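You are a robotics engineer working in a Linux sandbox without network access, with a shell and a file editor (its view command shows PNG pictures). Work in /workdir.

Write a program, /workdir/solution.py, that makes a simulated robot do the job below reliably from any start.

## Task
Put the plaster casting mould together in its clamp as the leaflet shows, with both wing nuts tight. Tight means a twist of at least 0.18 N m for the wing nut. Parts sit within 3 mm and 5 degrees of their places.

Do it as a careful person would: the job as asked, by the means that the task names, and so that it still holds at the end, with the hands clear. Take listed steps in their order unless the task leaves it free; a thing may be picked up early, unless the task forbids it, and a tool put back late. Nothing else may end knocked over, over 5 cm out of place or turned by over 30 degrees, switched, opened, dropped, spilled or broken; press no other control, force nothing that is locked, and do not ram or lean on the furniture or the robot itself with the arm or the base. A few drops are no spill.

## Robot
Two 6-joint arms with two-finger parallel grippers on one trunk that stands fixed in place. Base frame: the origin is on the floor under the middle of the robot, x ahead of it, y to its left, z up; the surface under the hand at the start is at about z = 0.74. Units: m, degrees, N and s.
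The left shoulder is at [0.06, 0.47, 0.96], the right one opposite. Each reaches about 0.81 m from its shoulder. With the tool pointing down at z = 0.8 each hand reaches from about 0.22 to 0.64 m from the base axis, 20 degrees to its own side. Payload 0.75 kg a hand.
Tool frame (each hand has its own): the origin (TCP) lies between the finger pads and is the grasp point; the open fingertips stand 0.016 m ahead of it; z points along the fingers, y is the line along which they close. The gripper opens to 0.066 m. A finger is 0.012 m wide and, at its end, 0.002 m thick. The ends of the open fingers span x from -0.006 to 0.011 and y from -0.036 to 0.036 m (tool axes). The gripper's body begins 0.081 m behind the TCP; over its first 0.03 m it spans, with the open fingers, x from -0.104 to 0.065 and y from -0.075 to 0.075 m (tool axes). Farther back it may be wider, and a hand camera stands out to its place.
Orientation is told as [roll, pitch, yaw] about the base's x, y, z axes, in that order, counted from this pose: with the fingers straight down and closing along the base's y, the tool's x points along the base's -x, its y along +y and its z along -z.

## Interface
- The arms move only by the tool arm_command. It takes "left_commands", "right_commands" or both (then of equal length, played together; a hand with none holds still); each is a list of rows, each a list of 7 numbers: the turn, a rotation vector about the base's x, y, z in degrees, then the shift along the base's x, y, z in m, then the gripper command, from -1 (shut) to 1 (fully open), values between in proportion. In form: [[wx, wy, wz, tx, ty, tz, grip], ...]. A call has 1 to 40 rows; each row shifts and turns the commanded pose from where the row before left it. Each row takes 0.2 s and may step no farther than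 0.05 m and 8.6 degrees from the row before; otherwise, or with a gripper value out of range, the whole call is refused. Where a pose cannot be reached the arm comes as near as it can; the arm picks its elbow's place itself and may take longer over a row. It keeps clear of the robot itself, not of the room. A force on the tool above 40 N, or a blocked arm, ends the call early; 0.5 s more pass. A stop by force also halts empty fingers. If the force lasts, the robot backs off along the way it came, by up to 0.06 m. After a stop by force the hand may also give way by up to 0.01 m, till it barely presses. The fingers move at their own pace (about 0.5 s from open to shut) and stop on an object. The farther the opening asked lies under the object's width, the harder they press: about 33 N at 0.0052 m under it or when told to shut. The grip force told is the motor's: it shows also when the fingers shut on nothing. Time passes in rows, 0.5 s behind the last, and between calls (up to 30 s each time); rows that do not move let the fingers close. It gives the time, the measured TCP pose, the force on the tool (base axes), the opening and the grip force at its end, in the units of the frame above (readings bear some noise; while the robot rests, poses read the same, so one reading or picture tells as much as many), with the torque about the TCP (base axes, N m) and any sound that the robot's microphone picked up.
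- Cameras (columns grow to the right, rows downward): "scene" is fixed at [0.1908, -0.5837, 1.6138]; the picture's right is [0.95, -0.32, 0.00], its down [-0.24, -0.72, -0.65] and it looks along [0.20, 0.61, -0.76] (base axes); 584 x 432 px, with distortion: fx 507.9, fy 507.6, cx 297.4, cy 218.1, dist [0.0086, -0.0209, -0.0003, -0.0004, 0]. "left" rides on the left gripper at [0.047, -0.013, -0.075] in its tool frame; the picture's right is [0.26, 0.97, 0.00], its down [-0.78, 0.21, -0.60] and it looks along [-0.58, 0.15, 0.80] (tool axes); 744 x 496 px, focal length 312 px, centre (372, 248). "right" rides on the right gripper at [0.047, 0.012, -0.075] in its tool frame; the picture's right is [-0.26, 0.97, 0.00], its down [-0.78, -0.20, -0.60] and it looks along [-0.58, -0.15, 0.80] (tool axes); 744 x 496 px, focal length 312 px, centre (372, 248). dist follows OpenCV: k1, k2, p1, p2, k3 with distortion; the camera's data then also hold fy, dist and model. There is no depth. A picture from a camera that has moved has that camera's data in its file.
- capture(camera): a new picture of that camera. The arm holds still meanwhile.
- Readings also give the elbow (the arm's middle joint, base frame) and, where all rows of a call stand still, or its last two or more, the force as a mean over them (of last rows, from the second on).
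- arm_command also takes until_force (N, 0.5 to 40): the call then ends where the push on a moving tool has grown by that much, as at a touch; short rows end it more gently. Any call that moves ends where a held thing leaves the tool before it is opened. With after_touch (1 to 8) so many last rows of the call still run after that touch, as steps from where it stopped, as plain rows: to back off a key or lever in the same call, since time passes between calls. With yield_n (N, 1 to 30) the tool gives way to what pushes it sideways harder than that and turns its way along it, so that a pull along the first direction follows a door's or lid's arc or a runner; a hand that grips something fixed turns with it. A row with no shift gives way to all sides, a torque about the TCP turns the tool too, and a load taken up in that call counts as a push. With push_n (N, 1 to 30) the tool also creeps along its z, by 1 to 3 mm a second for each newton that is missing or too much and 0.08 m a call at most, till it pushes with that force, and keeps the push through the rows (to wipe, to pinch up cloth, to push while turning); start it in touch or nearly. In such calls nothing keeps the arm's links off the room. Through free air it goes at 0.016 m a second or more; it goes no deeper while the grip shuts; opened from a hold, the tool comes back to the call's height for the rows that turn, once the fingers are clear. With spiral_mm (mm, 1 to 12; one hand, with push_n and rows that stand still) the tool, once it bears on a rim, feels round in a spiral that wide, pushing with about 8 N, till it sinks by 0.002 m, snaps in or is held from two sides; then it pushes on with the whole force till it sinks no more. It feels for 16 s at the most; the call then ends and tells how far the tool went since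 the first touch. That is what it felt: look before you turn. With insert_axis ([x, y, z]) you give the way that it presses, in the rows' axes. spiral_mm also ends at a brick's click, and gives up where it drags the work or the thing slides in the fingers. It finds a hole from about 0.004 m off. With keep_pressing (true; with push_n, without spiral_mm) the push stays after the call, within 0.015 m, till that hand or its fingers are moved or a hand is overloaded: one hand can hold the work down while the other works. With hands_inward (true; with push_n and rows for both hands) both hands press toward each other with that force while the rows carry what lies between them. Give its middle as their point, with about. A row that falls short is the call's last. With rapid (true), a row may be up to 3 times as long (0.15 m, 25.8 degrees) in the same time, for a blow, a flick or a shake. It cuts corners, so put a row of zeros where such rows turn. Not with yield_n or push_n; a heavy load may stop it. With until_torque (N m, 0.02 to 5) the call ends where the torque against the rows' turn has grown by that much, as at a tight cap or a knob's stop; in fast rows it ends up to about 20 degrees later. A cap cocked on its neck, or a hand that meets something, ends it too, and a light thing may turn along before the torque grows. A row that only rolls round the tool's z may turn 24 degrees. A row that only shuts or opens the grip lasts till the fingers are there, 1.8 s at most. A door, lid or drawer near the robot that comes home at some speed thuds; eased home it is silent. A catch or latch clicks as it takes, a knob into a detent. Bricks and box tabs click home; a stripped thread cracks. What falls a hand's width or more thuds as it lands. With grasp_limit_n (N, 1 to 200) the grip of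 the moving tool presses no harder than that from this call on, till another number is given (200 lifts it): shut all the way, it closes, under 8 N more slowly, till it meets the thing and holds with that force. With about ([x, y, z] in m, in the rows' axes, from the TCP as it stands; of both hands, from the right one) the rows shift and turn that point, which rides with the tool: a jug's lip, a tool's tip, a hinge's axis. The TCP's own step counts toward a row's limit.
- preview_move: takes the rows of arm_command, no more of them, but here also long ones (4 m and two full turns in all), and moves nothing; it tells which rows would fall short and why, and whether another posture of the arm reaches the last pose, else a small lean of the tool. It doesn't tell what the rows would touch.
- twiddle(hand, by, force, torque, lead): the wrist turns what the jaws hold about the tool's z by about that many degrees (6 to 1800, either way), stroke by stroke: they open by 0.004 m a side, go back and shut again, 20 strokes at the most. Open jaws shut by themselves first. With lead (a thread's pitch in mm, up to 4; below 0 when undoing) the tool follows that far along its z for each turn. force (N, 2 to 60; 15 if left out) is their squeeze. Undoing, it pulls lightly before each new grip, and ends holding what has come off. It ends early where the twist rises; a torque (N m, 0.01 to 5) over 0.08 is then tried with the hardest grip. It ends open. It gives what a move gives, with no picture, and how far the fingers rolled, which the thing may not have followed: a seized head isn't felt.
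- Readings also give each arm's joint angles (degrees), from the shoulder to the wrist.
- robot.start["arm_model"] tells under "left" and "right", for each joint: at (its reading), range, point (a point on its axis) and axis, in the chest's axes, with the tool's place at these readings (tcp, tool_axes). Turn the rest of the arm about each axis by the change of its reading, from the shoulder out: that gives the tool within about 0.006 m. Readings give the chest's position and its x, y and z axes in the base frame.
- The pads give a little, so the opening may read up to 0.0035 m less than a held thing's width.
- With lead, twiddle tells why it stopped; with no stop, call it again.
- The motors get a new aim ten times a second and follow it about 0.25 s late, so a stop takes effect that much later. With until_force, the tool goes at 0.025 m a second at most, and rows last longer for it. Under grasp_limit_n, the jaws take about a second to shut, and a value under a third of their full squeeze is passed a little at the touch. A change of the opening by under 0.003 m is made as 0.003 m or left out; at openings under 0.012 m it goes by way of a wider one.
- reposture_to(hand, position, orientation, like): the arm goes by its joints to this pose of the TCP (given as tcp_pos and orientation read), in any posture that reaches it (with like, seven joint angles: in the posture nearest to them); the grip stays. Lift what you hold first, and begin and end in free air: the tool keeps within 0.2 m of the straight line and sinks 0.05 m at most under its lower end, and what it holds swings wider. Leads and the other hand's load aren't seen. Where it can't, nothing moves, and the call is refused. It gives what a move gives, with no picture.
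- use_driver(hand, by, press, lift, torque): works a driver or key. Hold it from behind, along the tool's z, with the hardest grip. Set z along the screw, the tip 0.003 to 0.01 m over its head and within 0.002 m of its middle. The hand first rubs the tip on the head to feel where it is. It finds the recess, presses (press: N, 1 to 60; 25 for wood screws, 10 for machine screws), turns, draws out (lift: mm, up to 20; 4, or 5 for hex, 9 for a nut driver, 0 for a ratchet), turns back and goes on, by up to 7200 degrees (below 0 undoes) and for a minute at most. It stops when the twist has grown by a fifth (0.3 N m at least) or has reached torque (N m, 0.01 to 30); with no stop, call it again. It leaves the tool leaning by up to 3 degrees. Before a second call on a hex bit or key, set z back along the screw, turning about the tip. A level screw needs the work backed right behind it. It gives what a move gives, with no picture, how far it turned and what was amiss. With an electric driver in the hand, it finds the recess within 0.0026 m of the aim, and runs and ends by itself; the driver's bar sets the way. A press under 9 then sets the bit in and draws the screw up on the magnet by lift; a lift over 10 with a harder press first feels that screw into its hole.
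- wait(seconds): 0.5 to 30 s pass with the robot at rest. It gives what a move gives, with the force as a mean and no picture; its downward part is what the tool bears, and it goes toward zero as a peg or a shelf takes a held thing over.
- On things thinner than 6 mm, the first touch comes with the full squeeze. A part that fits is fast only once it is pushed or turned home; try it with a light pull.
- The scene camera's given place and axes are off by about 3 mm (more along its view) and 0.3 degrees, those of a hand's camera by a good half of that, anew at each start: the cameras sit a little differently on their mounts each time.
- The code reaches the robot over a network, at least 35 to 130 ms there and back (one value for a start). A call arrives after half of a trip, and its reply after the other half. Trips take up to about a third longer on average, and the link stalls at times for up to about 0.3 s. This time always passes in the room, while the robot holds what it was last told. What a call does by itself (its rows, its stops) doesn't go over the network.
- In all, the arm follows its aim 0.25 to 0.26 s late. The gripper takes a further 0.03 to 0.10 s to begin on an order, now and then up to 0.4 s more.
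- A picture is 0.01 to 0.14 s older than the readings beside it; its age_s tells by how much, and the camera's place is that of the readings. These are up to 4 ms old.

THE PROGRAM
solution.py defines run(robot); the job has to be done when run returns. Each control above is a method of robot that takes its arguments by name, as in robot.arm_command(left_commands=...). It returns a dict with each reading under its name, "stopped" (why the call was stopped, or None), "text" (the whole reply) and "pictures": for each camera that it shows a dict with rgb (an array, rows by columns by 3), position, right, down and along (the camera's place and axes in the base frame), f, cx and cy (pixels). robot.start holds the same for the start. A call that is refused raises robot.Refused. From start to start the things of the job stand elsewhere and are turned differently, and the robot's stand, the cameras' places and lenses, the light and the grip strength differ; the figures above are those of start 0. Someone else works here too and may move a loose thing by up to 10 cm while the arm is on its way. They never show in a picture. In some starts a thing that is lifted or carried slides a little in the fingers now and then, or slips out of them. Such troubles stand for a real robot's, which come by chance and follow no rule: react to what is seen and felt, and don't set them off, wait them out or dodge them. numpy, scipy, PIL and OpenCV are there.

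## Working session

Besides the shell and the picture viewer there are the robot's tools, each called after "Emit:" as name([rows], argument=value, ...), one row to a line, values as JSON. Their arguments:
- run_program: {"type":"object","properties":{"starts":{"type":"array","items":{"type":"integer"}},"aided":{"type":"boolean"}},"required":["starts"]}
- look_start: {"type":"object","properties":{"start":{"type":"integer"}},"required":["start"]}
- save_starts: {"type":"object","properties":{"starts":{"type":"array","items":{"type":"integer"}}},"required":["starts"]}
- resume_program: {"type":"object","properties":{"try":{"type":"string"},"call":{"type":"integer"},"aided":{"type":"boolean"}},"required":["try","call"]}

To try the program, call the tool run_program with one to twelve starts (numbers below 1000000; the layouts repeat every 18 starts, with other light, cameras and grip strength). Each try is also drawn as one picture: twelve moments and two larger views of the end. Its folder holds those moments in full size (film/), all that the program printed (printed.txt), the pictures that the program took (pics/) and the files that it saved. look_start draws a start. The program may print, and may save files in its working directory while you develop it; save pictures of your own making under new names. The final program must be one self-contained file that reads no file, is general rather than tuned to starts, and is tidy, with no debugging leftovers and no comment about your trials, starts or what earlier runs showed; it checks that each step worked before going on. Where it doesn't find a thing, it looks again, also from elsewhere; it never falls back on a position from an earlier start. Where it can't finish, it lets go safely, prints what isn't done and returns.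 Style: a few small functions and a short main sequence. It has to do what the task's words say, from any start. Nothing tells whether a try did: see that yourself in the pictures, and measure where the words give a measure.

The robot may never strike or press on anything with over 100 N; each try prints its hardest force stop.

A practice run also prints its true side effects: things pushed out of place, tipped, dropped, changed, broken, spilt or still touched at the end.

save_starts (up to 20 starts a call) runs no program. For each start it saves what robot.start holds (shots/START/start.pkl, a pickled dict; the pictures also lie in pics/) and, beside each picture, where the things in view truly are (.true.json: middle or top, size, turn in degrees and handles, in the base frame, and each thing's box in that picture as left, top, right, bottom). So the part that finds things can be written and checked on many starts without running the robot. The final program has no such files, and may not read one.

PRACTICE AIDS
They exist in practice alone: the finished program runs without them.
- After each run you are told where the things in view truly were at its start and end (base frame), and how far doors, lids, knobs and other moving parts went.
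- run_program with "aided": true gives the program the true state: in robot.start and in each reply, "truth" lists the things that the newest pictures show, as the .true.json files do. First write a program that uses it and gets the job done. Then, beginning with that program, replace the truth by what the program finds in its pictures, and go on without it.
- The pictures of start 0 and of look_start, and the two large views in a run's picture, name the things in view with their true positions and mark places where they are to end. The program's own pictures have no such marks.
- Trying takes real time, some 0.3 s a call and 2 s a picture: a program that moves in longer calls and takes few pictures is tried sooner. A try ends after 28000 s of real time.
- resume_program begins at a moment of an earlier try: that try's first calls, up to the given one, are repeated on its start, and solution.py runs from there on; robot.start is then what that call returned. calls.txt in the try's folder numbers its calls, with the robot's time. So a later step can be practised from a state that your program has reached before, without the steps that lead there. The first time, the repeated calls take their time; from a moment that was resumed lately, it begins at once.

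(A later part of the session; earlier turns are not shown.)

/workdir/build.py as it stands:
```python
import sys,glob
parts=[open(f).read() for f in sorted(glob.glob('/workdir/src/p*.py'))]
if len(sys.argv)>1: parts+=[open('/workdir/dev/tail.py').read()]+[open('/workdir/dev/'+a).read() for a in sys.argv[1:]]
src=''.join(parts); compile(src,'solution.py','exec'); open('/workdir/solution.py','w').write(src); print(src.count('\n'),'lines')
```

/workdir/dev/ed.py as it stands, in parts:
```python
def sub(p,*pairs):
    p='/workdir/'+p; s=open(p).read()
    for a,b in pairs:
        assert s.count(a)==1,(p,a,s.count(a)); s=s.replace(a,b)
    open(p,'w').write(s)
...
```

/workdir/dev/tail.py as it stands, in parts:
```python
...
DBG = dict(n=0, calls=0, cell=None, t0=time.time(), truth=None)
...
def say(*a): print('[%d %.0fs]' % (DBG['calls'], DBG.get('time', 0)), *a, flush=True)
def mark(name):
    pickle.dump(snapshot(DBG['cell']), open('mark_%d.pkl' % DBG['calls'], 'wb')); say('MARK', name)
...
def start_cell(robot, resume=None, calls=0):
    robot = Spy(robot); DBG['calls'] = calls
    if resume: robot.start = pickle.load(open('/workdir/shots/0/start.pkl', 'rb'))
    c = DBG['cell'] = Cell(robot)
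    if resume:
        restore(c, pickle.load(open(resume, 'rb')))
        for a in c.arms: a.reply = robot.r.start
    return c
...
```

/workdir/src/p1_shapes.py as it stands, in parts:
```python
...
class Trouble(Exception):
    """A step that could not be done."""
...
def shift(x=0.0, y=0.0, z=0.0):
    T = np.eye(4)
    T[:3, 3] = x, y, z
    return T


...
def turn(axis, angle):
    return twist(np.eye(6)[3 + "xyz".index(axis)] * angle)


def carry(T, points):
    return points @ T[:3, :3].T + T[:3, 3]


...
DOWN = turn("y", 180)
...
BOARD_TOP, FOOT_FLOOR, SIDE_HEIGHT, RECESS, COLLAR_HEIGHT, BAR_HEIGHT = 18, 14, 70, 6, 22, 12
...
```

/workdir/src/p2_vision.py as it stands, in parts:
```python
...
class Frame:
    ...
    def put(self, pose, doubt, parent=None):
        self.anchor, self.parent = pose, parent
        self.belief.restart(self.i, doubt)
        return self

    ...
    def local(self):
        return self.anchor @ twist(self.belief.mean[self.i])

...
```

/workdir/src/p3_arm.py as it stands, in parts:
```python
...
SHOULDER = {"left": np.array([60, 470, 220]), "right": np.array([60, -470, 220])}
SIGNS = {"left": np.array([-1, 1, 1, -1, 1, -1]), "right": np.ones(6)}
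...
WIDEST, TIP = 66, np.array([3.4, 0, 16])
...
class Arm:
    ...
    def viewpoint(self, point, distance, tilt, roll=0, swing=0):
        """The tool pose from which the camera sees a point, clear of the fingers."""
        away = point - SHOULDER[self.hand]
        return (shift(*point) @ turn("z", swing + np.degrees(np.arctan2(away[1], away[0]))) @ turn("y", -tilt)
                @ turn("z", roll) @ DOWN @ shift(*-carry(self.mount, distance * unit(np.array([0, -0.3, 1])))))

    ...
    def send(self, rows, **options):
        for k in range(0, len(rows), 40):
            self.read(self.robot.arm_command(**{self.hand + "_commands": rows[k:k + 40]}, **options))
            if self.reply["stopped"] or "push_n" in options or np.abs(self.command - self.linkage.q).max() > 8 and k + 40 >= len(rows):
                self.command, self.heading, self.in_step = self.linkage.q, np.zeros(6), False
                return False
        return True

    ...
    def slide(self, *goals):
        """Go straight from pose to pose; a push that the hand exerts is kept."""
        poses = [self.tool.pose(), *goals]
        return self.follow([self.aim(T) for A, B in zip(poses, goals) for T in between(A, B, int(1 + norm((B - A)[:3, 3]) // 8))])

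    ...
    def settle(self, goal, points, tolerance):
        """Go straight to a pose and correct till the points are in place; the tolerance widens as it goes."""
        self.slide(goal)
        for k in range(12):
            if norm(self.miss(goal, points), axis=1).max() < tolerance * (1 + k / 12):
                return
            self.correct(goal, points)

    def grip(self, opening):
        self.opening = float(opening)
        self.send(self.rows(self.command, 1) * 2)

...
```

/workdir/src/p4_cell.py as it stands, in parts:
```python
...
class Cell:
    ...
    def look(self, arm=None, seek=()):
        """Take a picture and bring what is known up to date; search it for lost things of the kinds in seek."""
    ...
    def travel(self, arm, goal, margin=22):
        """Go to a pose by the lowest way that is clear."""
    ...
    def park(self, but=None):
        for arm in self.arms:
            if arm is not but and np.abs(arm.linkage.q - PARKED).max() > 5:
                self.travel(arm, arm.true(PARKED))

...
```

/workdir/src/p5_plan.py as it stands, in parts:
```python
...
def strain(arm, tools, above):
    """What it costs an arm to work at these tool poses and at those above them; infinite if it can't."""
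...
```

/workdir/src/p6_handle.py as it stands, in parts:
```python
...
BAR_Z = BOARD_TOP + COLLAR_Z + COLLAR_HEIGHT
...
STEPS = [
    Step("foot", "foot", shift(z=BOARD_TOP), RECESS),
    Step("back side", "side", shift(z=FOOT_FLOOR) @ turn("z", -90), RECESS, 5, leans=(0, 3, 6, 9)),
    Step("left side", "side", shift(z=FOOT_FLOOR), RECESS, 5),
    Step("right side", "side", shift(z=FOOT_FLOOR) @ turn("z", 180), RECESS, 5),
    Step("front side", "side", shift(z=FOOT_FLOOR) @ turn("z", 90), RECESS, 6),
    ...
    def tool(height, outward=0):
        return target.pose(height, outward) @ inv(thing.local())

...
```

```bash
cd /workdir; cat src/p5_plan.py src/p6_handle.py
```

```text
# ---------------------------------------------------------------- choosing grasps

BACK_OFF, REGRASP, SHORTLIST = 45, 2.5, 40
Pinch = namedtuple("Pinch", "place direction width opening cost slant lean")
PINCHES = {
    "foot": [Pinch((0, 0, 15), a, 42, 62, 0, 0, 0) for a in range(0, 180, 15)],
    "side": [Pinch((0, 37, z), 0, 15, 36, cost, 40, 20) for z, cost in ((53, 0), (58, 1.5))],
    "collar": [Pinch(carry(turn("z", a), np.array([0, 43, 8.5])), a, 24, 44, 0, 30, 0) for a in range(0, 360, 90)],
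    "bar": [Pinch((0, y, 3), 90, 50, 66, (y / 30) ** 2, 16, 0) for y in range(-60, 61, 15)]
    + [Pinch((x, 0, 3), 90, 10, 24, 5, 0, 20) for x in (-20, 20)],
    "nut": [Pinch((0, 0, 7), 0, 38, 58, 0, 20, 0)] + [Pinch((0, 0, 2.5), a, 19, 52, 2, 20, 0) for a in range(60, 121, 15)],
}


class Grasp:
    """The tool tilts about the line of the jaws. To reach far it may also slant or lean; the part then gives way."""

    def __init__(self, pinch, flip, tilt, slant, lean):
        self.width, self.tilt, self.slant, self.lean = pinch.width, tilt, slant, lean
        self.opening = min(WIDEST, round(pinch.opening + (abs(slant) + abs(lean)) * (pinch.width > 10) / 2))
        x, y, z = pinch.place
        z = max(z, 2.5 + self.opening / 2 * abs(np.sin(np.radians(lean)))) + 5.5 * abs(np.sin(np.radians(tilt)))
        self.at = shift(x, y, z) @ turn("z", pinch.direction + flip)
        self.firm = slant == 0 and abs(lean) <= 5
        self.cost = pinch.cost + (tilt / 30) ** 2 + abs(slant) / 4 + abs(lean) / 3
        self.pose = self.skewed(1)

    def skewed(self, share):
        return (self.at @ turn("z", share * self.slant) @ turn("x", share * self.lean) @ turn("y", self.tilt)
                @ DOWN @ shift(*-TIP))


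@lru_cache(None)
def grasps(kind):
    return [Grasp(pinch, *angles) for pinch in PINCHES[kind] for angles in product(
        (0, 180), range(-55, 56, 5), np.unique(np.linspace(-pinch.slant, pinch.slant, 9)), range(-pinch.lean, pinch.lean + 1, 5))]


class Target:
    """Where a part may go, the cost of going there, and how high above it a part that misses would land."""

    def __init__(self, local, cost, step=None, base=None):
        self.local, self.cost, self.step, self.base = local, cost, step, base
        self.rim, self.outward = (step.rim, step.outward) if step else (0, 0)

    def pose(self, height=0, outward=0):
        return shift(z=height) @ (self.base.pose() if self.base else np.eye(4)) @ self.local @ shift(y=outward)

    def above(self):
        return self.pose(self.rim + 16, 2 * self.outward)


def strain(arm, tools, above):
    """What it costs an arm to work at these tool poses and at those above them; infinite if it can't."""
    q = arm.aim(tools)
    stretch = np.maximum(*(norm(wrist(arm.hand, T), axis=-1) for T in (tools, above)))
    fine = (stretch < REACH - 2) & ((q > LIMITS[0]) & (q < LIMITS[1])).all(-1)
    cost = (np.maximum(0, stretch - 575) / 20) ** 2 + (q[..., 3] / 90) ** 2 + (q[..., 5] / 130) ** 4 + (20 / q[..., 4]) ** 2
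    return np.where(fine, cost, np.inf)


def take_costs(arm, poses, grasp):
    return strain(arm, poses @ grasp, shift(z=20) @ poses @ grasp)


def put_costs(arm, targets, tools):
    """For each target and each of these grasps, the cost of putting the part there."""
    poses, above = (np.array(column)[:, None] @ tools for column in zip(*((t.pose(), t.above()) for t in targets)))
    return strain(arm, poses, above) + [[t.cost] for t in targets]


def fits(cell, arm, thing, T, opening):
    """Whether the opened hand has room at T and on its way there."""
    obstacles = cell.obstacles(but=[thing]) + [TABLE_TOP]
    return all(clearance(*body, *obstacle) > cell.margin for back in (5, BACK_OFF)
               for body in arm.body(T @ shift(z=-back), opening) for obstacle in obstacles)


def can_take(cell, arm, thing, grasp):
    return (clearance(gripper(grasp.opening - 5, arm.hand), grasp.pose, thing.shape, np.eye(4)) > -0.1
            and fits(cell, arm, thing, thing.pose() @ grasp.pose, grasp.opening))


def let_go(width):
    return min(WIDEST, round(width + 12))


def cheapest(table, allowed, count=1):
    """The indices of the lowest finite entries of a table that are allowed."""
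    order = np.argsort(table, None)[:min(15 * SHORTLIST, np.isfinite(table).sum())]
    return list(islice((i for i in zip(*np.unravel_index(order, table.shape)) if allowed(*i)), count))


def free_spots(cell, thing, seats):
    """Targets on the table from which a part can be taken to a seat with a new grasp."""
    firm = [g for g in grasps(thing.kind) if g.firm]
    table = np.array([put_costs(arm, seats, np.array([g.pose for g in firm])) + [g.cost for g in firm] for arm in cell.arms])
    endings = cheapest(table, lambda a, s, g: fits(
        cell, cell.arms[a], thing, seats[s].pose() @ firm[g].pose, let_go(firm[g].width)), SHORTLIST)
    poses = np.array([shift(x, y) @ turn("z", yaw) @ shift(*-thing.shape.centre[:2]) for x in range(320, 620, 55)
                      for y in range(-400, 401, 50) for yaw in range(0, SYMMETRY[thing.kind], 30)])
    onward = np.min([np.full(len(poses), np.inf)] + [
        table[a, s, g] + take_costs(cell.arms[a], poses, firm[g].pose) for a, s, g in endings], 0)
    obstacles = cell.obstacles(but=[thing])
    return [Target(T, REGRASP + cost) for T, cost in zip(poses, onward)
            if np.isfinite(cost) and carry(T, thing.shape.sole)[:, 0].min() > 280
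            and all(clearance(thing.shape, T, *obstacle) >= 30 for obstacle in obstacles)]


def best_target(cell, arm, thing, tool, width, targets):
    """The cheapest target for a part in this grasp, with its cost."""
    table = put_costs(arm, targets, tool[None])[:, 0] if targets else np.zeros(0)
    for (t,) in cheapest(table, lambda t: fits(cell, arm, thing, targets[t].pose() @ tool, let_go(width))):
        return table[t], targets[t]
    return np.inf, None


Move = namedtuple("Move", "cost thing arm grasp targets", defaults=(np.inf, None, None, None, None))


def best_move(cell, thing, targets):
    """The cheapest way to take a part to one of the targets."""
    best, seating = Move(), any(t.step for t in targets)
    usable = [g for g in grasps(thing.kind) if g.firm or not seating]
    tools = np.array([g.pose for g in usable])
    for arm in cell.arms if targets else ():
        taking = take_costs(arm, thing.pose(), tools) + [g.cost for g in usable]
        least = taking + (put_costs(arm, targets, tools).min(0) if seating else min(t.cost for t in targets))
        for (g,) in cheapest(least, lambda g: can_take(cell, arm, thing, usable[g]), SHORTLIST):
            if least[g] < best.cost:
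                cost = taking[g] + best_target(cell, arm, thing, tools[g], usable[g].width, targets)[0]
                best = Move(cost, thing, arm, usable[g], targets) if cost < best.cost else best
    return best


def plan(cell, things, seats):
    """The best next move of one of the things: to a seat, or to a spot where it can be grasped better."""
    for cell.margin in (5, 3, 1):
        moves = [best_move(cell, thing, seats) for thing in things]
        if min(move.cost for move in moves) > REGRASP + 2:
            moves += [best_move(cell, thing, free_spots(cell, thing, seats)) for thing in things]
        best = min(moves, key=lambda move: move.cost)
        if best.arm:
            return best
    raise Trouble(f"the {things[0].kind} is out of reach")


# ---------------------------------------------------------------- picking and placing

COLLAR_Z = FOOT_FLOOR + SIDE_HEIGHT - RECESS
BAR_Z = BOARD_TOP + COLLAR_Z + COLLAR_HEIGHT
THREAD_Z = ROD_TOP - 7.2
Step = namedtuple("Step", "name kind pose rim outward leans", defaults=(0, (0,)))
STEPS = [
    Step("foot", "foot", shift(z=BOARD_TOP), RECESS),
    Step("back side", "side", shift(z=FOOT_FLOOR) @ turn("z", -90), RECESS, 5, leans=(0, 3, 6, 9)),
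    Step("left side", "side", shift(z=FOOT_FLOOR), RECESS, 5),
    Step("right side", "side", shift(z=FOOT_FLOOR) @ turn("z", 180), RECESS, 5),
    Step("front side", "side", shift(z=FOOT_FLOOR) @ turn("z", 90), RECESS, 6),
    Step("collar", "collar", shift(z=COLLAR_Z), RECESS),
    Step("bar", "bar", shift(z=BAR_Z), ROD_TOP - BAR_Z),
    Step("left wing nut", "nut", shift(0, ROD_Y, THREAD_Z), ROD_TOP - THREAD_Z),
    Step("right wing nut", "nut", shift(0, -ROD_Y, THREAD_Z), ROD_TOP - THREAD_Z),
]
FINGERTIPS = TIP + [[0, 10, 0], [0, -10, 0]]


def seats(cell, step):
    """The poses in which a part may go into its place. The sides and the collar go by the foot."""
    base = cell.foot if step.kind in ("side", "collar") else cell.clamp
    heel = shift(*SHAPES[step.kind].sole[0])
    return [Target(step.pose @ turn("z", yaw) @ heel @ turn("x", lean) @ inv(heel), lean / 2, step, base)
            for yaw in range(0, 360, 15 if step.kind == "nut" else SYMMETRY[step.kind]) for lean in step.leans]


def upright(T):
    """The nearest pose that stands on the table."""
    return shift(*T[:2, 3]) @ turn("z", np.degrees(np.arctan2(T[1, 0] - T[0, 1], T[0, 0] + T[1, 1])))


def offsets(thing, pose):
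    """How far the corners of a part's sole lie from where they would be at a pose."""
    return carry(thing.pose(), thing.shape.sole) - carry(pose, thing.shape.sole)


def holding(cell, arm, watched=False, poses=()):
    """See how the part lies in the hand; gives False, and counts it as lost, if it is gone."""
    thing = arm.load
    if arm.width < 4:
        arm.load, thing.lost = None, True
        thing.put(upright(thing.pose()), flat(20, 20))
        return False
    fingertips = inv(thing.local()) @ shift(*TIP)
    thing.drift(SLIP / 2, fingertips)
    for eye in [arm] + [cell.other(arm)] * watched:
        view = cell.look(eye)
    if poses:
        measure_from(view, thing, [thing.local(), *poses], loose(3, 4))
    elif thing.score is not None and thing.score < TRUSTED:
        thing.drift(4 * SLIP, fingertips)
        thing.score = measure(view, thing)
    return True


def pick(cell, move):
    """Take a part and lift it; gives whether the hand holds it."""
    arm, thing, grasp = move.arm, move.thing, move.grasp
    cell.park(but=arm)
    arm.opening, planned = grasp.opening, thing.pose()
    cell.travel(arm, arm.within_reach(planned @ grasp.pose @ shift(z=-BACK_OFF)))
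    for back, tolerance in ((22, 2.5), (0, 1.5)):
        cell.look(arm)
        if thing.lost or norm(offsets(thing, planned), axis=1).max() > 15:
            return False
        arm.settle(arm.within_reach(thing.pose() @ grasp.pose @ shift(z=-back)), FINGERTIPS, tolerance)
    arm.grip(0)
    arm.load, thing.seat = thing.put(inv(arm.tool.pose()) @ thing.pose(), loose(2, 2), arm.tool), None
    arm.slide(arm.within_reach(shift(z=25) @ arm.tool.pose()))
    return holding(cell, arm, poses=[] if grasp.firm else [inv(grasp.skewed(share)) for share in (0.5, 0)])


def insert(cell, arm, target):
    """Bring the held part down into its place; gives False if it is lost on the way.

    A side lands on the foot's rim and is drawn in against the boss, which centres it.
    """
    thing, rim, outward = arm.load, target.rim, target.outward

    def tool(height, outward=0):
        return target.pose(height, outward) @ inv(thing.local())

    def height():
        return offsets(thing, target.pose())[:, 2].mean()

    for attempt in range(8):
        for lift, tolerance in ((9, 2.5), (5, 1.1 if target.step and not outward else 2)):
            if not holding(cell, arm, bool(target.step)):
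                return False
            arm.settle(tool(rim + lift, outward), carry(thing.local(), thing.shape.sole), tolerance)
        arm.slide(tool(rim - 1, outward), tool(rim - 2, -outward / 2), tool(rim - 5, -outward / 2))
        if not target.step:
            return True
        if not holding(cell, arm, bool(target.step)):
            return False
        if height() > rim - 2.5:
            arm.slide(shift(z=-3) @ tool(height()))
            if not holding(cell, arm, bool(target.step)):
                return False
        if height() > rim - 2.5 and thing.kind in ("bar", "nut"):
            arm.send(arm.rows(arm.command, 1) * 2, push_n=5, spiral_mm=4, insert_axis=[0, 0, -1])
            if not holding(cell, arm, bool(target.step)):
                return False
        if height() < rim - 2.5:
            arm.slide(tool(-5))
            if not holding(cell, arm, bool(target.step)):
                return False
            if height() < 3:
                return True
        arm.slide(shift(z=rim + 16 - height()) @ arm.tool.pose())
        arm.synchronise()
    raise Trouble(f"the {thing.kind} does not go into its place")


def place(cell, arm, target):
    """Put the held part down at a target, draw back and see where it is."""
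    thing, step = arm.load, target.step
    down, above = (T @ inv(thing.local()) for T in (target.pose(), target.above()))
    cell.travel(arm, arm.within_reach(above))
    if step:
        cell.watch(arm, thing, target.pose(), [down, above, down @ shift(z=-BACK_OFF)])
    if not insert(cell, arm, target):
        return
    arm.grip(let_go(arm.width))
    arm.load, held = None, thing.pose()
    if step:
        thing.put(step.pose, PLAY[thing.kind], target.base).seat = step
    else:
        thing.put(upright(held), flat(2, 2))
    arm.slide(arm.within_reach(arm.tool.pose() @ shift(z=-BACK_OFF)))
    cell.look(arm)
    if step:
        cell.look(cell.other(arm))


def carry_out(cell, move, seats):
    """Pick a part and put it at the best target for the way that it then lies in the hand."""
    arm, thing = move.arm, move.thing
    if pick(cell, move):
        tool = inv(thing.local())
        target = (best_target(cell, arm, thing, tool, arm.width, move.targets)[1]
                  or best_target(cell, arm, thing, tool, arm.width, free_spots(cell, thing, seats))[1])
        if target is None:
            raise Trouble(f"there is no place to put the {thing.kind}")
        place(cell, arm, target)


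def assemble(cell, step):
    """Do one step of the leaflet."""
    for _ in range(10):
        if any(thing.seat is step for thing in cell.things):
            return
        parts = [thing for thing in cell.things if thing.kind == step.kind and not thing.seat]
        if all(thing.lost for thing in parts):
            cell.find(parts)
        if all(thing.lost for thing in parts):
            raise Trouble(f"the {step.kind} was not found")
        places = seats(cell, step)
        carry_out(cell, plan(cell, [thing for thing in parts if not thing.lost], places), places)
    raise Trouble(f"the {step.name} could not be put in place")
```

```bash
cd /workdir; cat dev/tail.py dev/e7.py dev/e9.py dev/lib.py dev/log.py dev/tr.py dev/show.py dev/t7.py dev/ed.py dev/cmp.py
```

```text
# ======== development only
import pickle, time, os, sys, traceback
np.set_printoptions(linewidth=200, suppress=True, precision=1)
DBG = dict(n=0, calls=0, cell=None, t0=time.time(), truth=None)
def frames_of(c): return c.things + [f for a in c.arms for f in (a.linkage, a.tool, a.fingers, a.camera)] + [c.scene]
def snapshot(c):
    F = frames_of(c); ix = lambda f: None if f is None else F.index(f)
    enc = lambda v: ('frame', ix(v)) if isinstance(v, Frame) else ('step', v.name) if isinstance(v, Step) else v
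    keep = lambda o, skip: {k: enc(v) for k, v in vars(o).items() if k not in skip}
    return dict(mean=c.belief.mean.copy(), cov=c.belief.cov.copy(), frames=[keep(f, ('belief', 'shape')) for f in F],
                arms=[keep(a, ('robot', 'reply')) for a in c.arms])
def restore(c, s):
    F = frames_of(c); dec = lambda v: F[v[1]] if isinstance(v, tuple) and len(v) == 2 and isinstance(v[0], str) and v[0] == 'frame' else next(x for x in STEPS if v[1].startswith(x.name)) if isinstance(v, tuple) and len(v) == 2 and isinstance(v[0], str) and v[0] == 'step' else v
    c.belief.mean, c.belief.cov = s['mean'].copy(), s['cov'].copy()
    for o, d in list(zip(F, s['frames'])) + list(zip(c.arms, s['arms'])): vars(o).update({k: dec(v) for k, v in d.items()})
    for a in c.arms: a.fingers.shape = fingers(round(a.width, 1))
def say(*a): print('[%d %.0fs]' % (DBG['calls'], DBG.get('time', 0)), *a, flush=True)
def mark(name):
    pickle.dump(snapshot(DBG['cell']), open('mark_%d.pkl' % DBG['calls'], 'wb')); say('MARK', name)
class Spy:
    def __init__(s, r): s.r, s.start, s.Refused = r, r.start, getattr(r, 'Refused', Exception)
    def __getattr__(s, name):
        def call(**k):
            DBG['calls'] += 1; out = getattr(s.r, name)(**k)
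            if 'time_s' in out: DBG['time'] = out['time_s']
            if out.get('truth'): DBG['truth'] = out['truth']
            if name == 'capture': DBG['pic'] = out['pictures'][k['camera']]
            else:
                if out.get('stopped'): say('STOPPED', out['stopped'])
                for l in out['text'].split('\n'):
                    if any(w in l.lower() for w in ('sound', 'short', 'heard')): say('TEXT', l[:200])
            return out
        return call
_look = Cell.look
def look_dbg(self, arm=None, seek=()):
    before = snapshot(self); t = time.process_time()
    pre = arm and arm.camera.pose()
    view = _look(self, arm, seek); DBG['n'] += 1
    pickle.dump(dict(pic=DBG['pic'], before=before, after=snapshot(self), hand=arm and arm.hand, seek=list(seek), truth=DBG['truth']), open('look_%03d.pkl' % DBG['n'], 'wb'))
    say('look', DBG['n'], arm.hand if arm else 'scene', ' '.join('%s%s' % (t.kind[:2], '?' if t.lost else '') + ('%.0f' % (t.score * 100) if t.score is not None else '') for t in self.things if t.score is not None or t.lost),
        '' if not arm else 'jump %s' % untwist(inv(pre) @ arm.camera.pose()), '%.1fs' % (time.process_time() - t))
    return view
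Cell.look = look_dbg
def start_cell(robot, resume=None, calls=0):
    robot = Spy(robot); DBG['calls'] = calls
    if resume: robot.start = pickle.load(open('/workdir/shots/0/start.pkl', 'rb'))
    c = DBG['cell'] = Cell(robot)
    if resume:
        restore(c, pickle.load(open(resume, 'rb')))
        for a in c.arms: a.reply = robot.r.start
    return c
def trace(owner, name, show):
    f = owner[name] if isinstance(owner, dict) else getattr(owner, name)
    def g(*a, **k):
        c0 = DBG['calls']; t = time.process_time(); out = f(*a, **k)
        try: msg = show(out, DBG['calls'] - c0, time.process_time() - t, *a, **k)
        except Exception as e: msg = 'trace error %r' % e
        if msg: say(msg)
        return out
    if isinstance(owner, dict): owner[name] = g
    else: setattr(owner, name, g)
def gdesc(g): return 't%d s%d l%d w%d' % (g.tilt, g.slant, g.lean, g.width)
G_ = globals()
trace(G_, 'plan', lambda m, n, t, *a: 'PLAN %s at %s %s %s cost %.1f %s margin %d %.1fs' % (m.thing.kind, m.thing.middle(), m.arm.hand, gdesc(m.grasp), m.cost, 'seat' if m.targets[0].step else 'SPOT', a[0].margin, t))
trace(G_, 'pick', lambda ok, n, t, c, m: 'PICK %s w %.1f' % (ok, m.arm.width) + (' in hand %s score %s' % (untwist(m.thing.local() @ m.grasp.pose), m.thing.score) if ok else ''))
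trace(Arm, 'settle', lambda o, n, t, a, goal, pts, tol: '  settle %d calls miss %s max %.1f q %s' % (n, (a.miss(goal, pts) / LEVEL).mean(0), norm(a.miss(goal, pts), axis=1).max(), a.linkage.q.round()))
def held(ok, n, t, c, a, watched=False, poses=()):
    if not ok: return 'NOT HOLDING w %.1f' % a.width
    th = a.load; T = DBG.get('target'); tr = [np.array(x['centre']) * 1000 - [0, 0, 740] - th.middle() for x in DBG['truth'] or [] if th.kind in x['name']]
    return '  held w %.1f sc %s %s' % (a.width, th.score, untwist(th.local() @ DOWN)) + (' off %s rot %s' % (offsets(th, T.pose()).mean(0), untwist(th.pose() @ inv(T.pose()))[3:]) if T else '') + (' err %s' % -min(tr, key=norm) if tr else '')
trace(G_, 'holding', held)
_place = place
def place(cell, arm, target):
    DBG['target'] = target; th = arm.load; say('PLACE', th.kind, target.step.name if target.step else 'spot', untwist(target.local), 'cost %.1f' % target.cost); _place(cell, arm, target)
    say('PLACED', th.kind, 'off', untwist(inv(target.pose()) @ th.pose()), 'score', th.score); mark('placed'); DBG['target'] = None
def run(robot):
    c=start_cell(robot)
    try:
        c.survey(); mark('surveyed')
        for step in STEPS: assemble(c,step)
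    except Trouble as t: say('TROUBLE',t)
    mark('end')
def state(a,tag=''):
    r=a.reply; T=a.tool.pose(); say(tag,'w %.1f'%a.width,'q7 %.1f'%a.linkage.q[5],'lag',(a.command-a.linkage.q).round(2),'F',r[a.hand+'_contact_force'],'Tz %.2f'%(T[:3,2]@r[a.hand+'_torque']))
def yaw(T): return np.degrees(np.arctan2(T[1,0],T[0,0]))
def run(robot):
    c=start_cell(robot,'/workdir/runs/017_start0/mark_379.pkl',379)
    a=c.arms[1]; nut=[t for t in c.things if t.seat is STEPS[8]][0]
    nut.put(nut.anchor@turn('z',45),np.array([.2,.2,1,.3,.3,10]),c.clamp)
    def rel():
        L=nut.local(); tr=[x for x in DBG['truth'] if 'nut' in x['name'] or 'bar' in x['name']]
        say('   nut z %.2f yaw %.0f'%(L[2,3],yaw(L)%180),nut.score,[(x['centre'][2],x['yaw'],x['tilt']) for x in tr])
    a.in_step=False; c.park(but=a)
    away=nut.pose()[:3,3]-SHOULDER['right']; az=np.degrees(np.arctan2(away[1],away[0]))
    hub=np.array([0,0,16.])
    def pose(z,roll,tilt=5): return shift(*nut.pose()[:3,3])@shift(z=z)@turn('z',az)@turn('y',-tilt)@DOWN@turn('z',roll)@shift(*-hub)
    a.opening=52; c.travel(a,pose(35,0)); c.look(a); rel()
    a.settle(pose(9,0),hub[None],1.2); c.look(a); rel(); state(a)
    def roll(to,opening,pace=1):
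        a.opening=opening; g=a.command.copy(); g[5]=to; return a.rows(g,pace)
    for k in range(20):
        w=inv(a.tool.pose())[:3,:3]@nut.pose()[:3,1]; wing=a.linkage.q[5]+np.degrees(np.arctan2(-w[0],w[1]))
        first=(wing-60+160)%180-160
        a.send(roll(first,52)); 
        T=a.tool.pose(); a.settle(shift(*(nut.pose()[:3,3]+[0,0,9]-carry(T,hub)))@T,hub[None],1.2)
        a.grip(26); end=min(165,first+210)
        if nut.local()[2,3]<131.3:
            mark('near')
            for x in np.arange(first+10,end,10):
                a.send(roll(x,26)); state(a,'step')
                if abs(a.tool.pose()[:3,2]@a.reply['right_torque'])>0.3: end=x; break
        else:
            a.send(roll(end,26),until_torque=0.3); state(a,'end'); end=a.linkage.q[5]
        tight=abs(a.tool.pose()[:3,2]@a.reply['right_torque'])>0.3
        if tight: break
        nut.put(nut.local()@turn('z',-(end-first-30))@shift(z=-1.25*(end-first-30)/360),np.array([.2,.2,.4,.3,.3,10]),c.clamp)
        a.grip(52); c.look(a); rel()
    mark('tight'); print(a.reply['text'])
    for k in range(25):
        a.send(roll(a.command[5]+2,26)); state(a,'more')
        if abs(a.tool.pose()[:3,2]@a.reply['right_torque'])>1.5: break
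    print(a.reply['text'])
    a.send(roll(a.command[5]-10,26)); a.grip(52); c.look(a); rel()
import sys,os,glob,pickle,json,time
os.environ.setdefault('OMP_NUM_THREADS','1'); os.environ.setdefault('OPENBLAS_NUM_THREADS','1')
for f in sorted(glob.glob('/workdir/src/p*.py')): exec(compile(open(f).read(),f,'exec'))
np.set_printoptions(linewidth=200,suppress=True,precision=2)
sys.path.insert(0,'/workdir')
from mont import mont
def draw(view,z=1,things=None):
    im=cv2.resize(np.ascontiguousarray(view.rgb[:,:,::-1]).astype(np.uint8),None,fx=z,fy=z,interpolation=cv2.INTER_CUBIC)
    for t in things or view.known():
        o=Outline(view,t,2000); off,sure=o.match(1.5)
        for p,a,b in zip(o.pixels,off,sure): cv2.circle(im,tuple(((p+.5)*z-.5).round().astype(int)),1 if z>1 else 0,(255,0,0) if abs(a)<1.5 and b>.15 else (0,0,255),-1)
    return im
def truths(s):
    out={}
    for f in sorted(glob.glob(f'/workdir/shots/{s}/pics/*.true.json')):
        for x in json.load(open(f))['things']: out[(x['name'],tuple(x['centre']))]=x
    return [(x['name'].split()[-1],x['centre'][0]*1000,x['centre'][1]*1000,x['yaw']) for x in out.values()]
exec(compile(open('/workdir/dev/tail.py').read(),'tail.py','exec'))
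if not os.environ.get("LOUD"): say=lambda *a:0
def rundir(r): return glob.glob('/workdir/runs/%03d_*'%int(r))[0]
class Replay:
    def __init__(s): s.start=pickle.load(open('/workdir/shots/0/start.pkl','rb')); s.pic=None
    def capture(s,camera): return {'pictures':{camera:s.pic}}
def load(r,n,when='after'):
    d=pickle.load(open(rundir(r)+'/look_%03d.pkl'%n,'rb')); R=Replay(); R.pic=d['pic']; c=Cell(R); restore(c,d[when])
    arm={a.hand:a for a in c.arms}.get(d['hand'])
    v=View(d['pic'],arm.camera if arm else c.scene,c.things+([a.fingers for a in c.arms] if arm else []))
    return c,arm,v,d
import sys,glob,re
f=glob.glob('/workdir/runs/%03d_*'%int(sys.argv[1]))[0]+'/printed.txt'; buf=''
for l in open(f):
    l=l.rstrip(); m=re.match(r'\[(\d+) (\d+)s\] +(.*)',l)
    if not m: print(l); continue
    t=m[3]
    if t.startswith('look'):
        t=re.sub(r' (jump.*| [\d.]+s)$','',t); t=re.sub(r' le\d+','',t).replace('look ','#').replace(' right',' R').replace(' left',' L'); buf+=t+' '
    elif t.startswith('settle'): buf+='(s%s %s) '%(t.split()[1],re.search(r'max (\S+)',t)[1])
    elif t.startswith('MARK'): print(m[1],t); 
    else:
        t=re.sub(r'held w \S+ sc \S+ \[.*?\]','',t); t=re.sub(r'\s+',' ',t).replace('[ ','['); print(m[1],m[2]+'s',buf+t); buf=''
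print(buf)
from lib import *
r=sys.argv[1]; last={}
for n in range(int(sys.argv[2]),int(sys.argv[3])+1):
    d=pickle.load(open(rundir(r)+'/look_%03d.pkl'%n,'rb')); tr=d['truth']; out=[]
    for k,x in enumerate(tr):
        p=np.array(x['centre'])*1000-[0,0,740]
        if p[2]>25 and abs(p[2]-35)>0.1 : out.append('%s %d %d %d y%d t%d'%(x['name'].split()[-1][:2],*p.round(),x['yaw'],x.get('tilt',0)))
    if out!=last: print(n,' | '.join(out))
    last=out
from lib import *
# show.py run n,n,n [cols] [zoom x0 y0 x1 y1] [raw]
a=sys.argv[1:]; raw='raw' in a; a=[x for x in a if x!='raw']; ims=[]
for n in a[1].split(','):
    r,n=n.split(':') if ':' in n else (a[0],n)
    c,arm,v,d=load(r,int(n)); z=int(a[3]) if len(a)>3 else 1
    im=cv2.resize(np.ascontiguousarray(v.rgb[:,:,::-1]).astype(np.uint8),None,fx=z,fy=z,interpolation=cv2.INTER_CUBIC) if raw else draw(v,z)
    im=cv2.copyMakeBorder(im,0,496*z-im.shape[0],0,744*z-im.shape[1],0)
    if len(a)>4: x0,y0,x1,y1=[int(k)*z for k in a[4:8]]; im=im[y0:y1,x0:x1].copy()
    cv2.putText(im,'%s:%s'%(r,n),(5,im.shape[0]-8),0,0.7,(255,0,255),2); ims.append(im)
mont(ims,int(a[2]) if len(a)>2 else 2)
from lib import *
import os
OFF={'side':180,'bar':90,'nut':90}
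if not os.path.exists('/tmp/fixed.pkl'):
    out={}
    for s in range(18):
        st=pickle.load(open(f'/workdir/shots/{s}/start.pkl','rb')); pic=st['pictures']['scene']; B=Belief()
        cam=Frame(B).put(camera_pose(pic),loose(3,.3)); things=[Thing(B,k) for k in ('clamp','leaflet')]; v=View(pic,cam,things)
        for t in things: search(v,[t])
        out[s]=[None if t.anchor is None else t.pose() for t in things]
    pickle.dump(out,open('/tmp/fixed.pkl','wb'))
FIX=pickle.load(open('/tmp/fixed.pkl','rb'))
def virtual(s):
    c=Cell(Replay())
    for t,T in zip(c.things,FIX[s]):
        if T is not None: t.put(T,FIRM); t.lost=False
    for k,x,y,a in truths(s):
        t=next(t for t in c.things if t.kind==k and t.lost); t.put(shift(x,y)@turn('z',a+OFF.get(k,0))@shift(*-t.shape.centre[:2]),FIRM); t.lost=False
    return c
FIX[15][0]=shift(535,100); FIX[1][0]=shift(580,50)
def desc(g): return 't%d'%abs(g.tilt)+('/s%d'%g.slant if g.slant else '')+('/l%d'%g.lean if g.lean else '')+('/hub' if g.width in (19,10) else '')+('/hi' if g.at[2,3]>57.9 and g.cost-(g.tilt/30)**2-abs(g.slant)/4-abs(g.lean)/3>1 else '')
if __name__=='__main__':
  say=lambda *a:0
  for s in map(int,sys.argv[1:]):
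    c=virtual(s); C=c.clamp.pose(); out=[]; t0=time.time()
    for step in STEPS:
        for k in range(3):
            cand=[t for t in c.things if t.kind==step.kind and not t.seat]; places=seats(c,step)
            try: m=plan(c,cand,places)
            except Trouble: t=cand[0]; out.append(t.kind.upper()+'-FAIL'+str(t.middle().round())); t.put(step.pose,FIRM,c.clamp).seat=step; break
            t=m.thing; end=best_target(c,m.arm,t,m.grasp.pose,m.grasp.width,m.targets)[1]
            out.append('%s%s %s %.0f %s'%(t.kind[0],'' if end.step else '*',m.arm.hand[0],m.cost,desc(m.grasp))+(' L%d'%(2*end.cost) if end.step and end.cost else '')+(' M%d'%c.margin if c.margin<5 else ''))
            if end.step: t.put(step.pose,FIRM,c.clamp).seat=step; break
            t.put(end.pose(),FIRM)
    print(s,C[:2,3].round(),' | '.join(out),'%.0fs'%(time.time()-t0),flush=True)
def sub(p,*pairs):
    p='/workdir/'+p; s=open(p).read()
    for a,b in pairs:
        assert s.count(a)==1,(p,a,s.count(a)); s=s.replace(a,b)
    open(p,'w').write(s)
def cut(p,a,b,new):
    p='/workdir/'+p; s=open(p).read(); i=s.index(a); j=s.index(b,i) if b else len(s); open(p,'w').write(s[:i]+new+s[j:])
from lib import *
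r=sys.argv[1]
for n in range(int(sys.argv[2]),int(sys.argv[3])+1):
    c,arm,v,d=load(r,n)
    tr=d['truth']; tr=tr['things'] if isinstance(tr,dict) else tr
    if n==int(sys.argv[2]) and len(sys.argv)>4: print(tr)
    out=[]
    for t in c.things[2:]:
        if t.anchor is None or t.parent is None: continue
        m=t.middle(); cand=[x for x in tr if t.kind in x['name']]
        if not cand: continue
        P=np.array([np.array(x['centre'])*1000-[0,0,740] for x in cand]); i=norm(P-m,axis=1).argmin()
        out.append('%s true %s err %s'%(t.kind,P[i],(m-P[i]).round(1)))
    print(n,' | '.join(out))
```

```bash
cd /workdir; wc -l runs/020_start0/calls.txt runs/017_start0/calls.txt; tail -3 runs/020_start0/calls.txt; ls -l --time-style=full-iso runs/017_start0 | awk '{print $7,$9}' | sort | sed -n '1,3p;$p'; ls runs/020_start0 | tr '\n' ' '; python dev/log.py 20 | cut -c1-220 | tail -70; du -sh runs; df -h /workdir | tail -1
```

```text
  598 runs/020_start0/calls.txt
  379 runs/017_start0/calls.txt
  977 total
596 832.3 s arm_command
597 833.4 s arm_command
598 833.5 s capture
 
00:00:00.000000000 calls.txt
00:00:00.000000000 film.png
22:05:16.555565756 film
calls.txt film film.png look_001.pkl look_002.pkl look_003.pkl look_004.pkl look_005.pkl look_006.pkl look_007.pkl look_008.pkl look_009.pkl look_010.pkl look_011.pkl look_012.pkl look_013.pkl look_014.pkl look_015.pkl look_016.pkl look_017.pkl look_018.pkl mark_466.pkl mark_494.pkl mark_525.pkl mark_551.pkl mark_576.pkl mark_593.pkl pics printed.txt solution.py 576 MARK near
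577 816s (s1 1.2) step w 26.2 q7 -27.3 lag [-0.2 -2.3 0.1 -0.2 -0.5 0.3] F [-0.3, 0.6, -0.6] Tz -0.04
578 817s step w 26.2 q7 -17.5 lag [-0.2 -2.3 0.1 -0.4 -0.4 0.5] F [0.8, 2.1, -1.4] Tz -0.09
579 818s step w 26.2 q7 -7.6 lag [-0.2 -2.3 0.2 -0.2 -0.6 0.6] F [4.7, 4.1, -1.4] Tz -0.16
580 818s step w 26.6 q7 2.4 lag [-0.2 -2.2 0. -0.1 -0.4 0.6] F [6.3, 6.9, 0.0] Tz -0.18
581 819s step w 26.6 q7 12.6 lag [-0.2 -2.2 -0. -0.1 -0.5 0.4] F [2.7, 2.3, 0.0] Tz -0.17
582 820s step w 26.2 q7 22.7 lag [-0.2 -2.2 -0.1 -0.1 -0.5 0.3] F [4.3, 5.7, 0.1] Tz -0.18
583 821s step w 26.6 q7 32.2 lag [-0.2 -2.1 -0.2 -0.1 -0.5 0.8] F [4.3, 4.0, 0.5] Tz -0.19
584 822s step w 26.6 q7 42.4 lag [-0.2 -2. -0.5 -0.2 -0.3 0.6] F [5.1, 3.5, -1.3] Tz -0.19
585 822s step w 26.6 q7 52.5 lag [-0.2 -1.9 -0.6 -0.1 -0.3 0.5] F [6.2, 5.8, 0.5] Tz -0.23
586 823s step w 26.6 q7 62.3 lag [-0.2 -1.9 -0.5 -0.2 -0.5 0.7] F [-0.2, 0.3, -2.8] Tz -0.21
587 824s step w 26.6 q7 72.6 lag [-0.2 -1.8 -0.8 -0.2 -0.2 0.4] F [-0.9, 0.2, -1.8] Tz -0.17
588 825s step w 26.6 q7 82.6 lag [-0.2 -1.8 -0.8 -0.1 -0.3 0.4] F [7.3, 4.7, 1.2] Tz -0.12
589 826s step w 26.6 q7 92.7 lag [-0.3 -1.8 -0.7 -0. -0.4 0.3] F [0.6, 1.9, -2.1] Tz -0.21
590 827s STOPPED stopped in row 1 (right hand): the arm was blocked (hand on something outside); the commanded pose is now the measured one
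590 827s step w 27.0 q7 93.6 lag [0. 0. 0. 0. 0. 0.] F [5.6, 3.8, 3.2] Tz -0.26
591 828s STOPPED stopped in row 1 (right hand): the arm was blocked (hand on something outside); the commanded pose is now the measured one
591 828s step w 27.0 q7 94.4 lag [0. 0. 0. 0. 0. 0.] F [4.6, 4.7, 2.3] Tz -0.16
592 829s STOPPED stopped in row 2 (right hand): the arm was blocked (hand on something outside); the commanded pose is now the measured one
592 829s step w 27.0 q7 94.9 lag [0. 0. 0. 0. 0. 0.] F [0.4, 0.1, -1.4] Tz -0.21
593 830s STOPPED stopped in row 2 (right hand): the arm was blocked (hand on something outside); the commanded pose is now the measured one
593 830s step w 27.4 q7 96.0 lag [0. 0. 0. 0. 0. 0.] F [3.7, -1.2, -1.2] Tz -2.08
593 MARK tight
time_s: 830.0
left_tcp_pos: [0.1691, 0.2463, 1.0918]
left_orientation: [0.5, -1.1, -64.0]
left_contact_force: [-0.5, -0.2, -0.7]
left_torque: [0.01, 0.02, 0.01]
left_gripper_width: 0.0285
left_grasp_force: 0.1
left_joint angles: [64.4, -21.3, 0.0, 105.5, -0.5, 94.7, 0.3]
left_elbow: [0.0371, 0.518, 1.2612]
right_tcp_pos: [0.4842, -0.0841, 0.8963]
right_orientation: [6.9, -6.4, -50.4]
right_contact_force: [3.7, -1.2, -1.2]
right_torque: [-0.43, 1.18, 2.06]
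right_gripper_width: 0.0274
right_grasp_force: 3.5
right_joint angles: [44.7, 44.7, 0.0, 52.6, -7.1, 76.4, 95.9]
right_elbow: [0.24, -0.2923, 1.131]
right joints allow a turn about the tool's z of: [80.0, -270.0]
chest position: [0.0002, -0.0, 0.96]
chest axes: [[1.0, 0.0, -0.0003], [0.0, 1.0, -0.0001], [0.0003, 0.0001, 1.0]]
stops so far: 4
stopped in row 2 (right hand): the arm was blocked (hand on something outside); the commanded pose is now the measured one
594 831s more w 27.4 q7 96.0 lag [0. 0. -0.1 0. 0.1 2. ] F [5.6, 5.4, 3.4] Tz -0.97
595 832s more w 27.4 q7 96.2 lag [-0.1 0. -0.1 0.2 0.1 3.8] F [3.0, -1.7, -1.6] Tz -1.97
time_s: 831.5
left_tcp_pos: [0.1691, 0.2463, 1.0918]
left_orientation: [0.5, -1.1, -64.0]
left_contact_force: [0.2, -1.2, -0.3]
left_torque: [0.04, 0.02, 0.03]
left_gripper_width: 0.0285
left_grasp_force: 0.1
left_joint angles: [64.4, -21.3, 0.0, 105.5, -0.5, 94.7, 0.3]
left_elbow: [0.0371, 0.518, 1.2612]
right_tcp_pos: [0.4843, -0.084, 0.8964]
right_orientation: [7.0, -6.6, -50.5]
right_contact_force: [3.0, -1.7, -1.6]
right_torque: [-0.15, 0.6, 1.97]
right_gripper_width: 0.0274
right_grasp_force: 3.9
right_joint angles: [44.8, 44.7, 0.0, 52.6, -7.3, 76.4, 96.2]
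right_elbow: [0.24, -0.2923, 1.131]
right joints allow a turn about the tool's z of: [70.0, -270.0]
chest position: [0.0001, -0.0, 0.96]
chest axes: [[1.0, 0.0, -0.0001], [0.0, 1.0, 0.0], [0.0001, 0.0, 1.0]]
stops so far: 4
598 833s #18 R cl95 ba69 nu38 nut z 128.97 yaw 24 0.37625536 [(0.868, 91.0, 5), (0.878, 10.0, 0), (0.891, 92.0, 5)]

788M	runs
/dev/vda        252G  2.3G   79G   3% /
```

```bash
cd /workdir; cat > src/p7_nuts.py <<'EOF'


# ---------------------------------------------------------------- the wing nuts

PITCH, PRONG_Z, PUSHING, PASSING = 1.25, 9, 26, 52
PIVOT = np.array([[0, 0, TIP[2]]])
NUT_PLAY = np.array([0.1, 0.1, 0.3, 0.2, 0.2, 8])


class Spanner:
    """Turns a wing nut by pushing on its wings with both fingertips, which works with a tilted hand too."""

    def __init__(self, cell, nut):
        self.cell, self.nut = cell, nut
        for self.tilt, self.arm in product(range(5, 50, 5), cell.arms):
            if np.isfinite(strain(self.arm, self.pose(0), self.pose(30))):
                return
        raise Trouble(f"the {nut.seat.name} is out of reach")

    def pose(self, lift, roll=0):
        point = self.nut.pose()[:3, 3] + [0, 0, PRONG_Z + lift]
        return (shift(*point) @ turn("z", bearing(point - SHOULDER[self.arm.hand])) @ turn("y", -self.tilt) @ DOWN
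                @ turn("z", roll) @ shift(*-PIVOT[0]))

    def roll(self):
        return SIGNS[self.arm.hand][5] * self.arm.linkage.q[5]

    def rows(self, roll, pace=1):
        return self.arm.rows(np.r_[self.arm.command[:5], SIGNS[self.arm.hand][5] * roll], pace)

    def torque(self):
        return -self.arm.tool.pose()[:3, 2] @ self.arm.reply[self.arm.hand + "_torque"]

    def gap(self):
        """How high the nut stands above the bar."""
        return self.nut.local()[2, 3] - BAR_Z - BAR_HEIGHT

    def wings(self):
        """The roll at which the fingertips are in line with the wings."""
        return bearing(inv(self.pose(0))[:3, :3] @ self.nut.pose()[:3, 1]) - 90

    def approach(self):
        self.cell.park(but=self.arm)
        self.arm.opening = PASSING
        self.cell.travel(self.arm, self.pose(26))
        self.cell.look(self.arm)

    def engage(self):
        """Set the fingertips behind the wings; gives the roll at which they will meet them."""
        first = (self.wings() + 100) % 180 - 160
        self.arm.send(self.rows(first))
        self.arm.settle(self.pose(0, first), PIVOT, 1.2)
        self.arm.grip(PUSHING)
        return first + 35

    def release(self, start):
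        turned = self.roll() - start
        self.nut.put(self.nut.local() @ turn("z", -turned) @ shift(z=-PITCH * turned / 360), NUT_PLAY, self.cell.clamp)
        self.arm.grip(PASSING)
        if self.tilt > 15:
            self.arm.slide(self.pose(self.tilt / 4, self.roll()))
        self.cell.look(self.arm)

    def leave(self):
        self.arm.slide(self.pose(30, self.roll()))
EOF
cd dev; python - <<'EOF'
from ed import *
sub('src/p1_shapes.py',('''def carry(T, points):''','''def bearing(v):
    return np.degrees(np.arctan2(v[1], v[0]))


def carry(T, points):'''))
sub('src/p3_arm.py',('''        away = point - SHOULDER[self.hand]
        return (shift(*point) @ turn("z", swing + np.degrees(np.arctan2(away[1], away[0]))) @ turn("y", -tilt)''','''        return (shift(*point) @ turn("z", swing + bearing(point - SHOULDER[self.hand])) @ turn("y", -tilt)'''))
sub('src/p6_handle.py',('''np.degrees(np.arctan2(T[1, 0] - T[0, 1], T[0, 0] + T[1, 1]))''','''bearing([T[0, 0] + T[1, 1], T[1, 0] - T[0, 1]])'''))
EOF
cat > e10.py <<'EOF'
def state(s,tag=''):
    a=s.arm; r=a.reply; say(tag,'w %.1f'%a.width,'roll %.1f'%s.roll(),'lag',(a.command-a.linkage.q).round(2),'F',r[a.hand+'_contact_force'],'T %.2f'%s.torque())
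def rel(s):
    L=s.nut.local(); tr=[x for x in DBG['truth'] if 'nut' in x['name'] or 'bar' in x['name']]
    say('   gap %.2f yaw %.0f'%(s.gap(),bearing(L[:,0])%180),s.nut.score,[(x['centre'][2],x['yaw'],x['tilt']) for x in tr])
def run(robot):
    c=start_cell(robot,'/workdir/runs/017_start0/mark_379.pkl',379)
    nuts=[[t for t in c.things if t.seat is STEPS[k]][0] for k in (7,8)]
    c.arms[1].in_step=False
    nuts[1].put(nuts[1].anchor@turn('z',45),NUT_PLAY*2,c.clamp); nuts[0].put(nuts[0].anchor,NUT_PLAY*2,c.clamp)
    for nut in nuts:
        s=Spanner(c,nut); say(s.arm.hand,s.tilt); s.approach(); rel(s)
        for k in range(20):
            if s.gap()<0.6: break
            start=s.engage(); s.arm.send(s.rows(min(165,start+min(180,288*(s.gap()-0.3)))),until_torque=0.3); state(s,'end')
            s.release(start); rel(s)
        s.leave()
    mark('snug')
    for rnd in range(3):
      for nut in nuts:
        s=Spanner(c,nut); s.approach(); rel(s)
        start=s.engage(); s.arm.send(s.rows(start-5))
        for x in np.arange(start,min(165,start+100),5):
            ok=s.arm.send(s.rows(x)); state(s,'step')
            if s.torque()>0.4 or not ok: break
        s.arm.send(s.rows(s.roll()-8)); s.release(start-8); rel(s); s.leave()
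      mark('round')
EOF
cd ..; python build.py e10.py
```

```text
1419 lines
```

Emit:
resume_program(try="017_start0", call=379, aided=true)

```text
start 0: the program ran to its end; ended at 1076 s after 363 calls; force stops 0; side effects: none; picture: runs/021_start0/film.png
truly, at the start (base frame, m): mould foot middle [0.335, 0.266, 0.754], turned 130.0 degrees; mould side middle [0.441, -0.287, 0.775], turned 176.0 degrees; mould side middle [0.316, -0.048, 0.775], turned -31.0 degrees; mould side middle [0.613, 0.074, 0.775], turned 25.0 degrees; mould side middle [0.619, -0.157, 0.775], turned -78.0 degrees; pouring collar middle [0.369, 0.452, 0.751], turned 80.0 degrees; clamp bar middle [0.518, 0.3, 0.746], turned 78.0 degrees; wing nut middle [0.555, -0.333, 0.75], turned -33.0 degrees; wing nut middle [0.357, -0.148, 0.75], turned 101.0 degrees
truly, at the end (base frame, m): mould foot middle [0.486, 0.0, 0.772], turned -180.0 degrees; mould side middle [0.517, 0.0, 0.807], turned 90.0 degrees; mould side middle [0.486, 0.03, 0.807], turned -180.0 degrees; mould side middle [0.456, 0.0, 0.807], turned -90.0 degrees; mould side middle [0.486, -0.03, 0.807], turned 0.0 degrees; pouring collar middle [0.487, -0.001, 0.847], turned -90.0 degrees; clamp bar middle [0.484, 0.0, 0.864], turned 90.0 degrees; wing nut middle [0.485, -0.085, 0.881], turned 71.0 degrees; wing nut middle [0.485, 0.085, 0.88], turned -104.0 degrees; leaflet middle [0.806, -0.007, 0.873], turned -97.0 degrees
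k 39 left cl76 le79 ba69 nu95 jump [ 0.2 -0.8 -1.3 -0.3 -0.2  0.1] 0.6s
[711 1042s]    gap 0.22 yaw 166 0.95084584 [(0.864, 90.0, 0), (0.881, 73.0, 0), (0.88, -104.0, 0)]
[715 1052s] look 40 right cl93 le79 co98 ba87 nu40 jump [ 0.7 -0.   0.9 -0.   0.   0.2] 0.8s
[715 1052s]    gap -0.10 yaw 72 0.40066528 [(0.864, 90.0, 0), (0.881, 73.0, 0), (0.88, -104.0, 0)]
[717 1056s]   settle 1 calls miss [ 0.5  0.3 -0. ] max 0.6 q [ 43.  45.  51.  -3.  78. -87.]
[720 1059s] step w 25.8 roll -55.0 lag [ 0.2 -2.  -0.7  0.1 -0.   0.4] F [1.3, 1.5, -2.5] T 0.06
[721 1059s] step w 25.8 roll -50.3 lag [ 0.2 -2.  -0.7  0.1  0.1  0.7] F [6.2, 4.9, -0.8] T 0.08
[722 1060s] step w 25.8 roll -45.1 lag [ 0.2 -1.9 -0.8  0.1  0.2  0.6] F [1.7, 1.1, -1.5] T 0.06
[723 1061s] step w 25.8 roll -40.3 lag [ 0.1 -1.9 -0.7  0.1  0.4  0.7] F [9.3, 8.6, -0.4] T 0.07
[724 1062s] step w 25.8 roll -35.3 lag [ 0.1 -1.9 -0.8  0.   0.   0.7] F [3.6, 2.8, -0.7] T 0.08
[725 1062s] step w 25.8 roll -30.0 lag [ 0.1 -1.9 -0.7  0.1  0.2  0.5] F [7.0, 6.7, -2.4] T 0.09
[726 1063s] step w 25.8 roll -25.4 lag [ 0.1 -1.9 -0.8  0.  -0.2  0.8] F [1.3, 1.3, -3.4] T 0.07
[727 1064s] step w 25.8 roll -20.1 lag [ 0.1 -1.8 -0.8 -0.  -0.   0.6] F [1.4, 1.4, -0.6] T 0.07
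[728 1065s] step w 25.8 roll -15.3 lag [ 0.1 -1.8 -0.9  0.   0.1  0.8] F [0.8, 1.0, -0.9] T 0.05
[729 1066s] step w 25.8 roll -10.2 lag [ 0.1 -1.9 -0.6  0.  -0.1  0.7] F [4.1, 2.7, -0.7] T 0.07
[730 1066s] step w 25.8 roll -5.2 lag [ 0.1 -1.8 -0.7  0.2 -0.2  0.6] F [1.9, 1.5, -1.2] T 0.08
[731 1067s] step w 25.8 roll -0.3 lag [ 0.1 -1.7 -0.9 -0.1 -0.   0.7] F [4.3, 3.2, -0.4] T 0.11
[732 1068s] step w 25.8 roll 4.6 lag [ 0.1 -1.8 -0.7 -0.1 -0.1  0.8] F [1.2, 2.2, -1.9] T 0.10
[733 1068s] step w 25.8 roll 9.8 lag [ 0.1 -1.8 -0.8  0.1  0.2  0.6] F [3.0, 1.1, -1.5] T 0.08
[734 1069s] step w 25.8 roll 14.5 lag [ 0.1 -1.7 -0.7 -0.1 -0.1  1. ] F [-5.2, -5.4, -1.7] T 0.07
[735 1070s] step w 25.8 roll 20.0 lag [ 0.1 -1.7 -0.5  0.2 -0.1  0.4] F [3.2, 1.9, -0.3] T 0.07
[736 1071s] step w 25.8 roll 24.6 lag [ 0.1 -1.7 -0.5  0.  -0.1  0.8] F [3.5, 3.3, -1.2] T 0.10
[737 1072s] step w 25.8 roll 29.5 lag [ 0.1 -1.7 -0.6 -0.   0.   0.9] F [3.1, 2.0, -1.4] T 0.11
[738 1072s] step w 26.6 roll 33.7 lag [ 0.  -1.7 -0.6  0.1  0.   1.8] F [1.3, -0.4, -2.7] T 0.60
[741 1074s] look 41 right cl94 le79 ba54 nu86 jump [-0.1 -0.8 -1.  -0.  -0.1 -0. ] 0.7s
[741 1074s]    gap 0.10 yaw 161 0.8557908 [(0.864, 90.0, 0), (0.881, 71.0, 0), (0.88, -104.0, 0)]
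[742 1076s] MARK round
```

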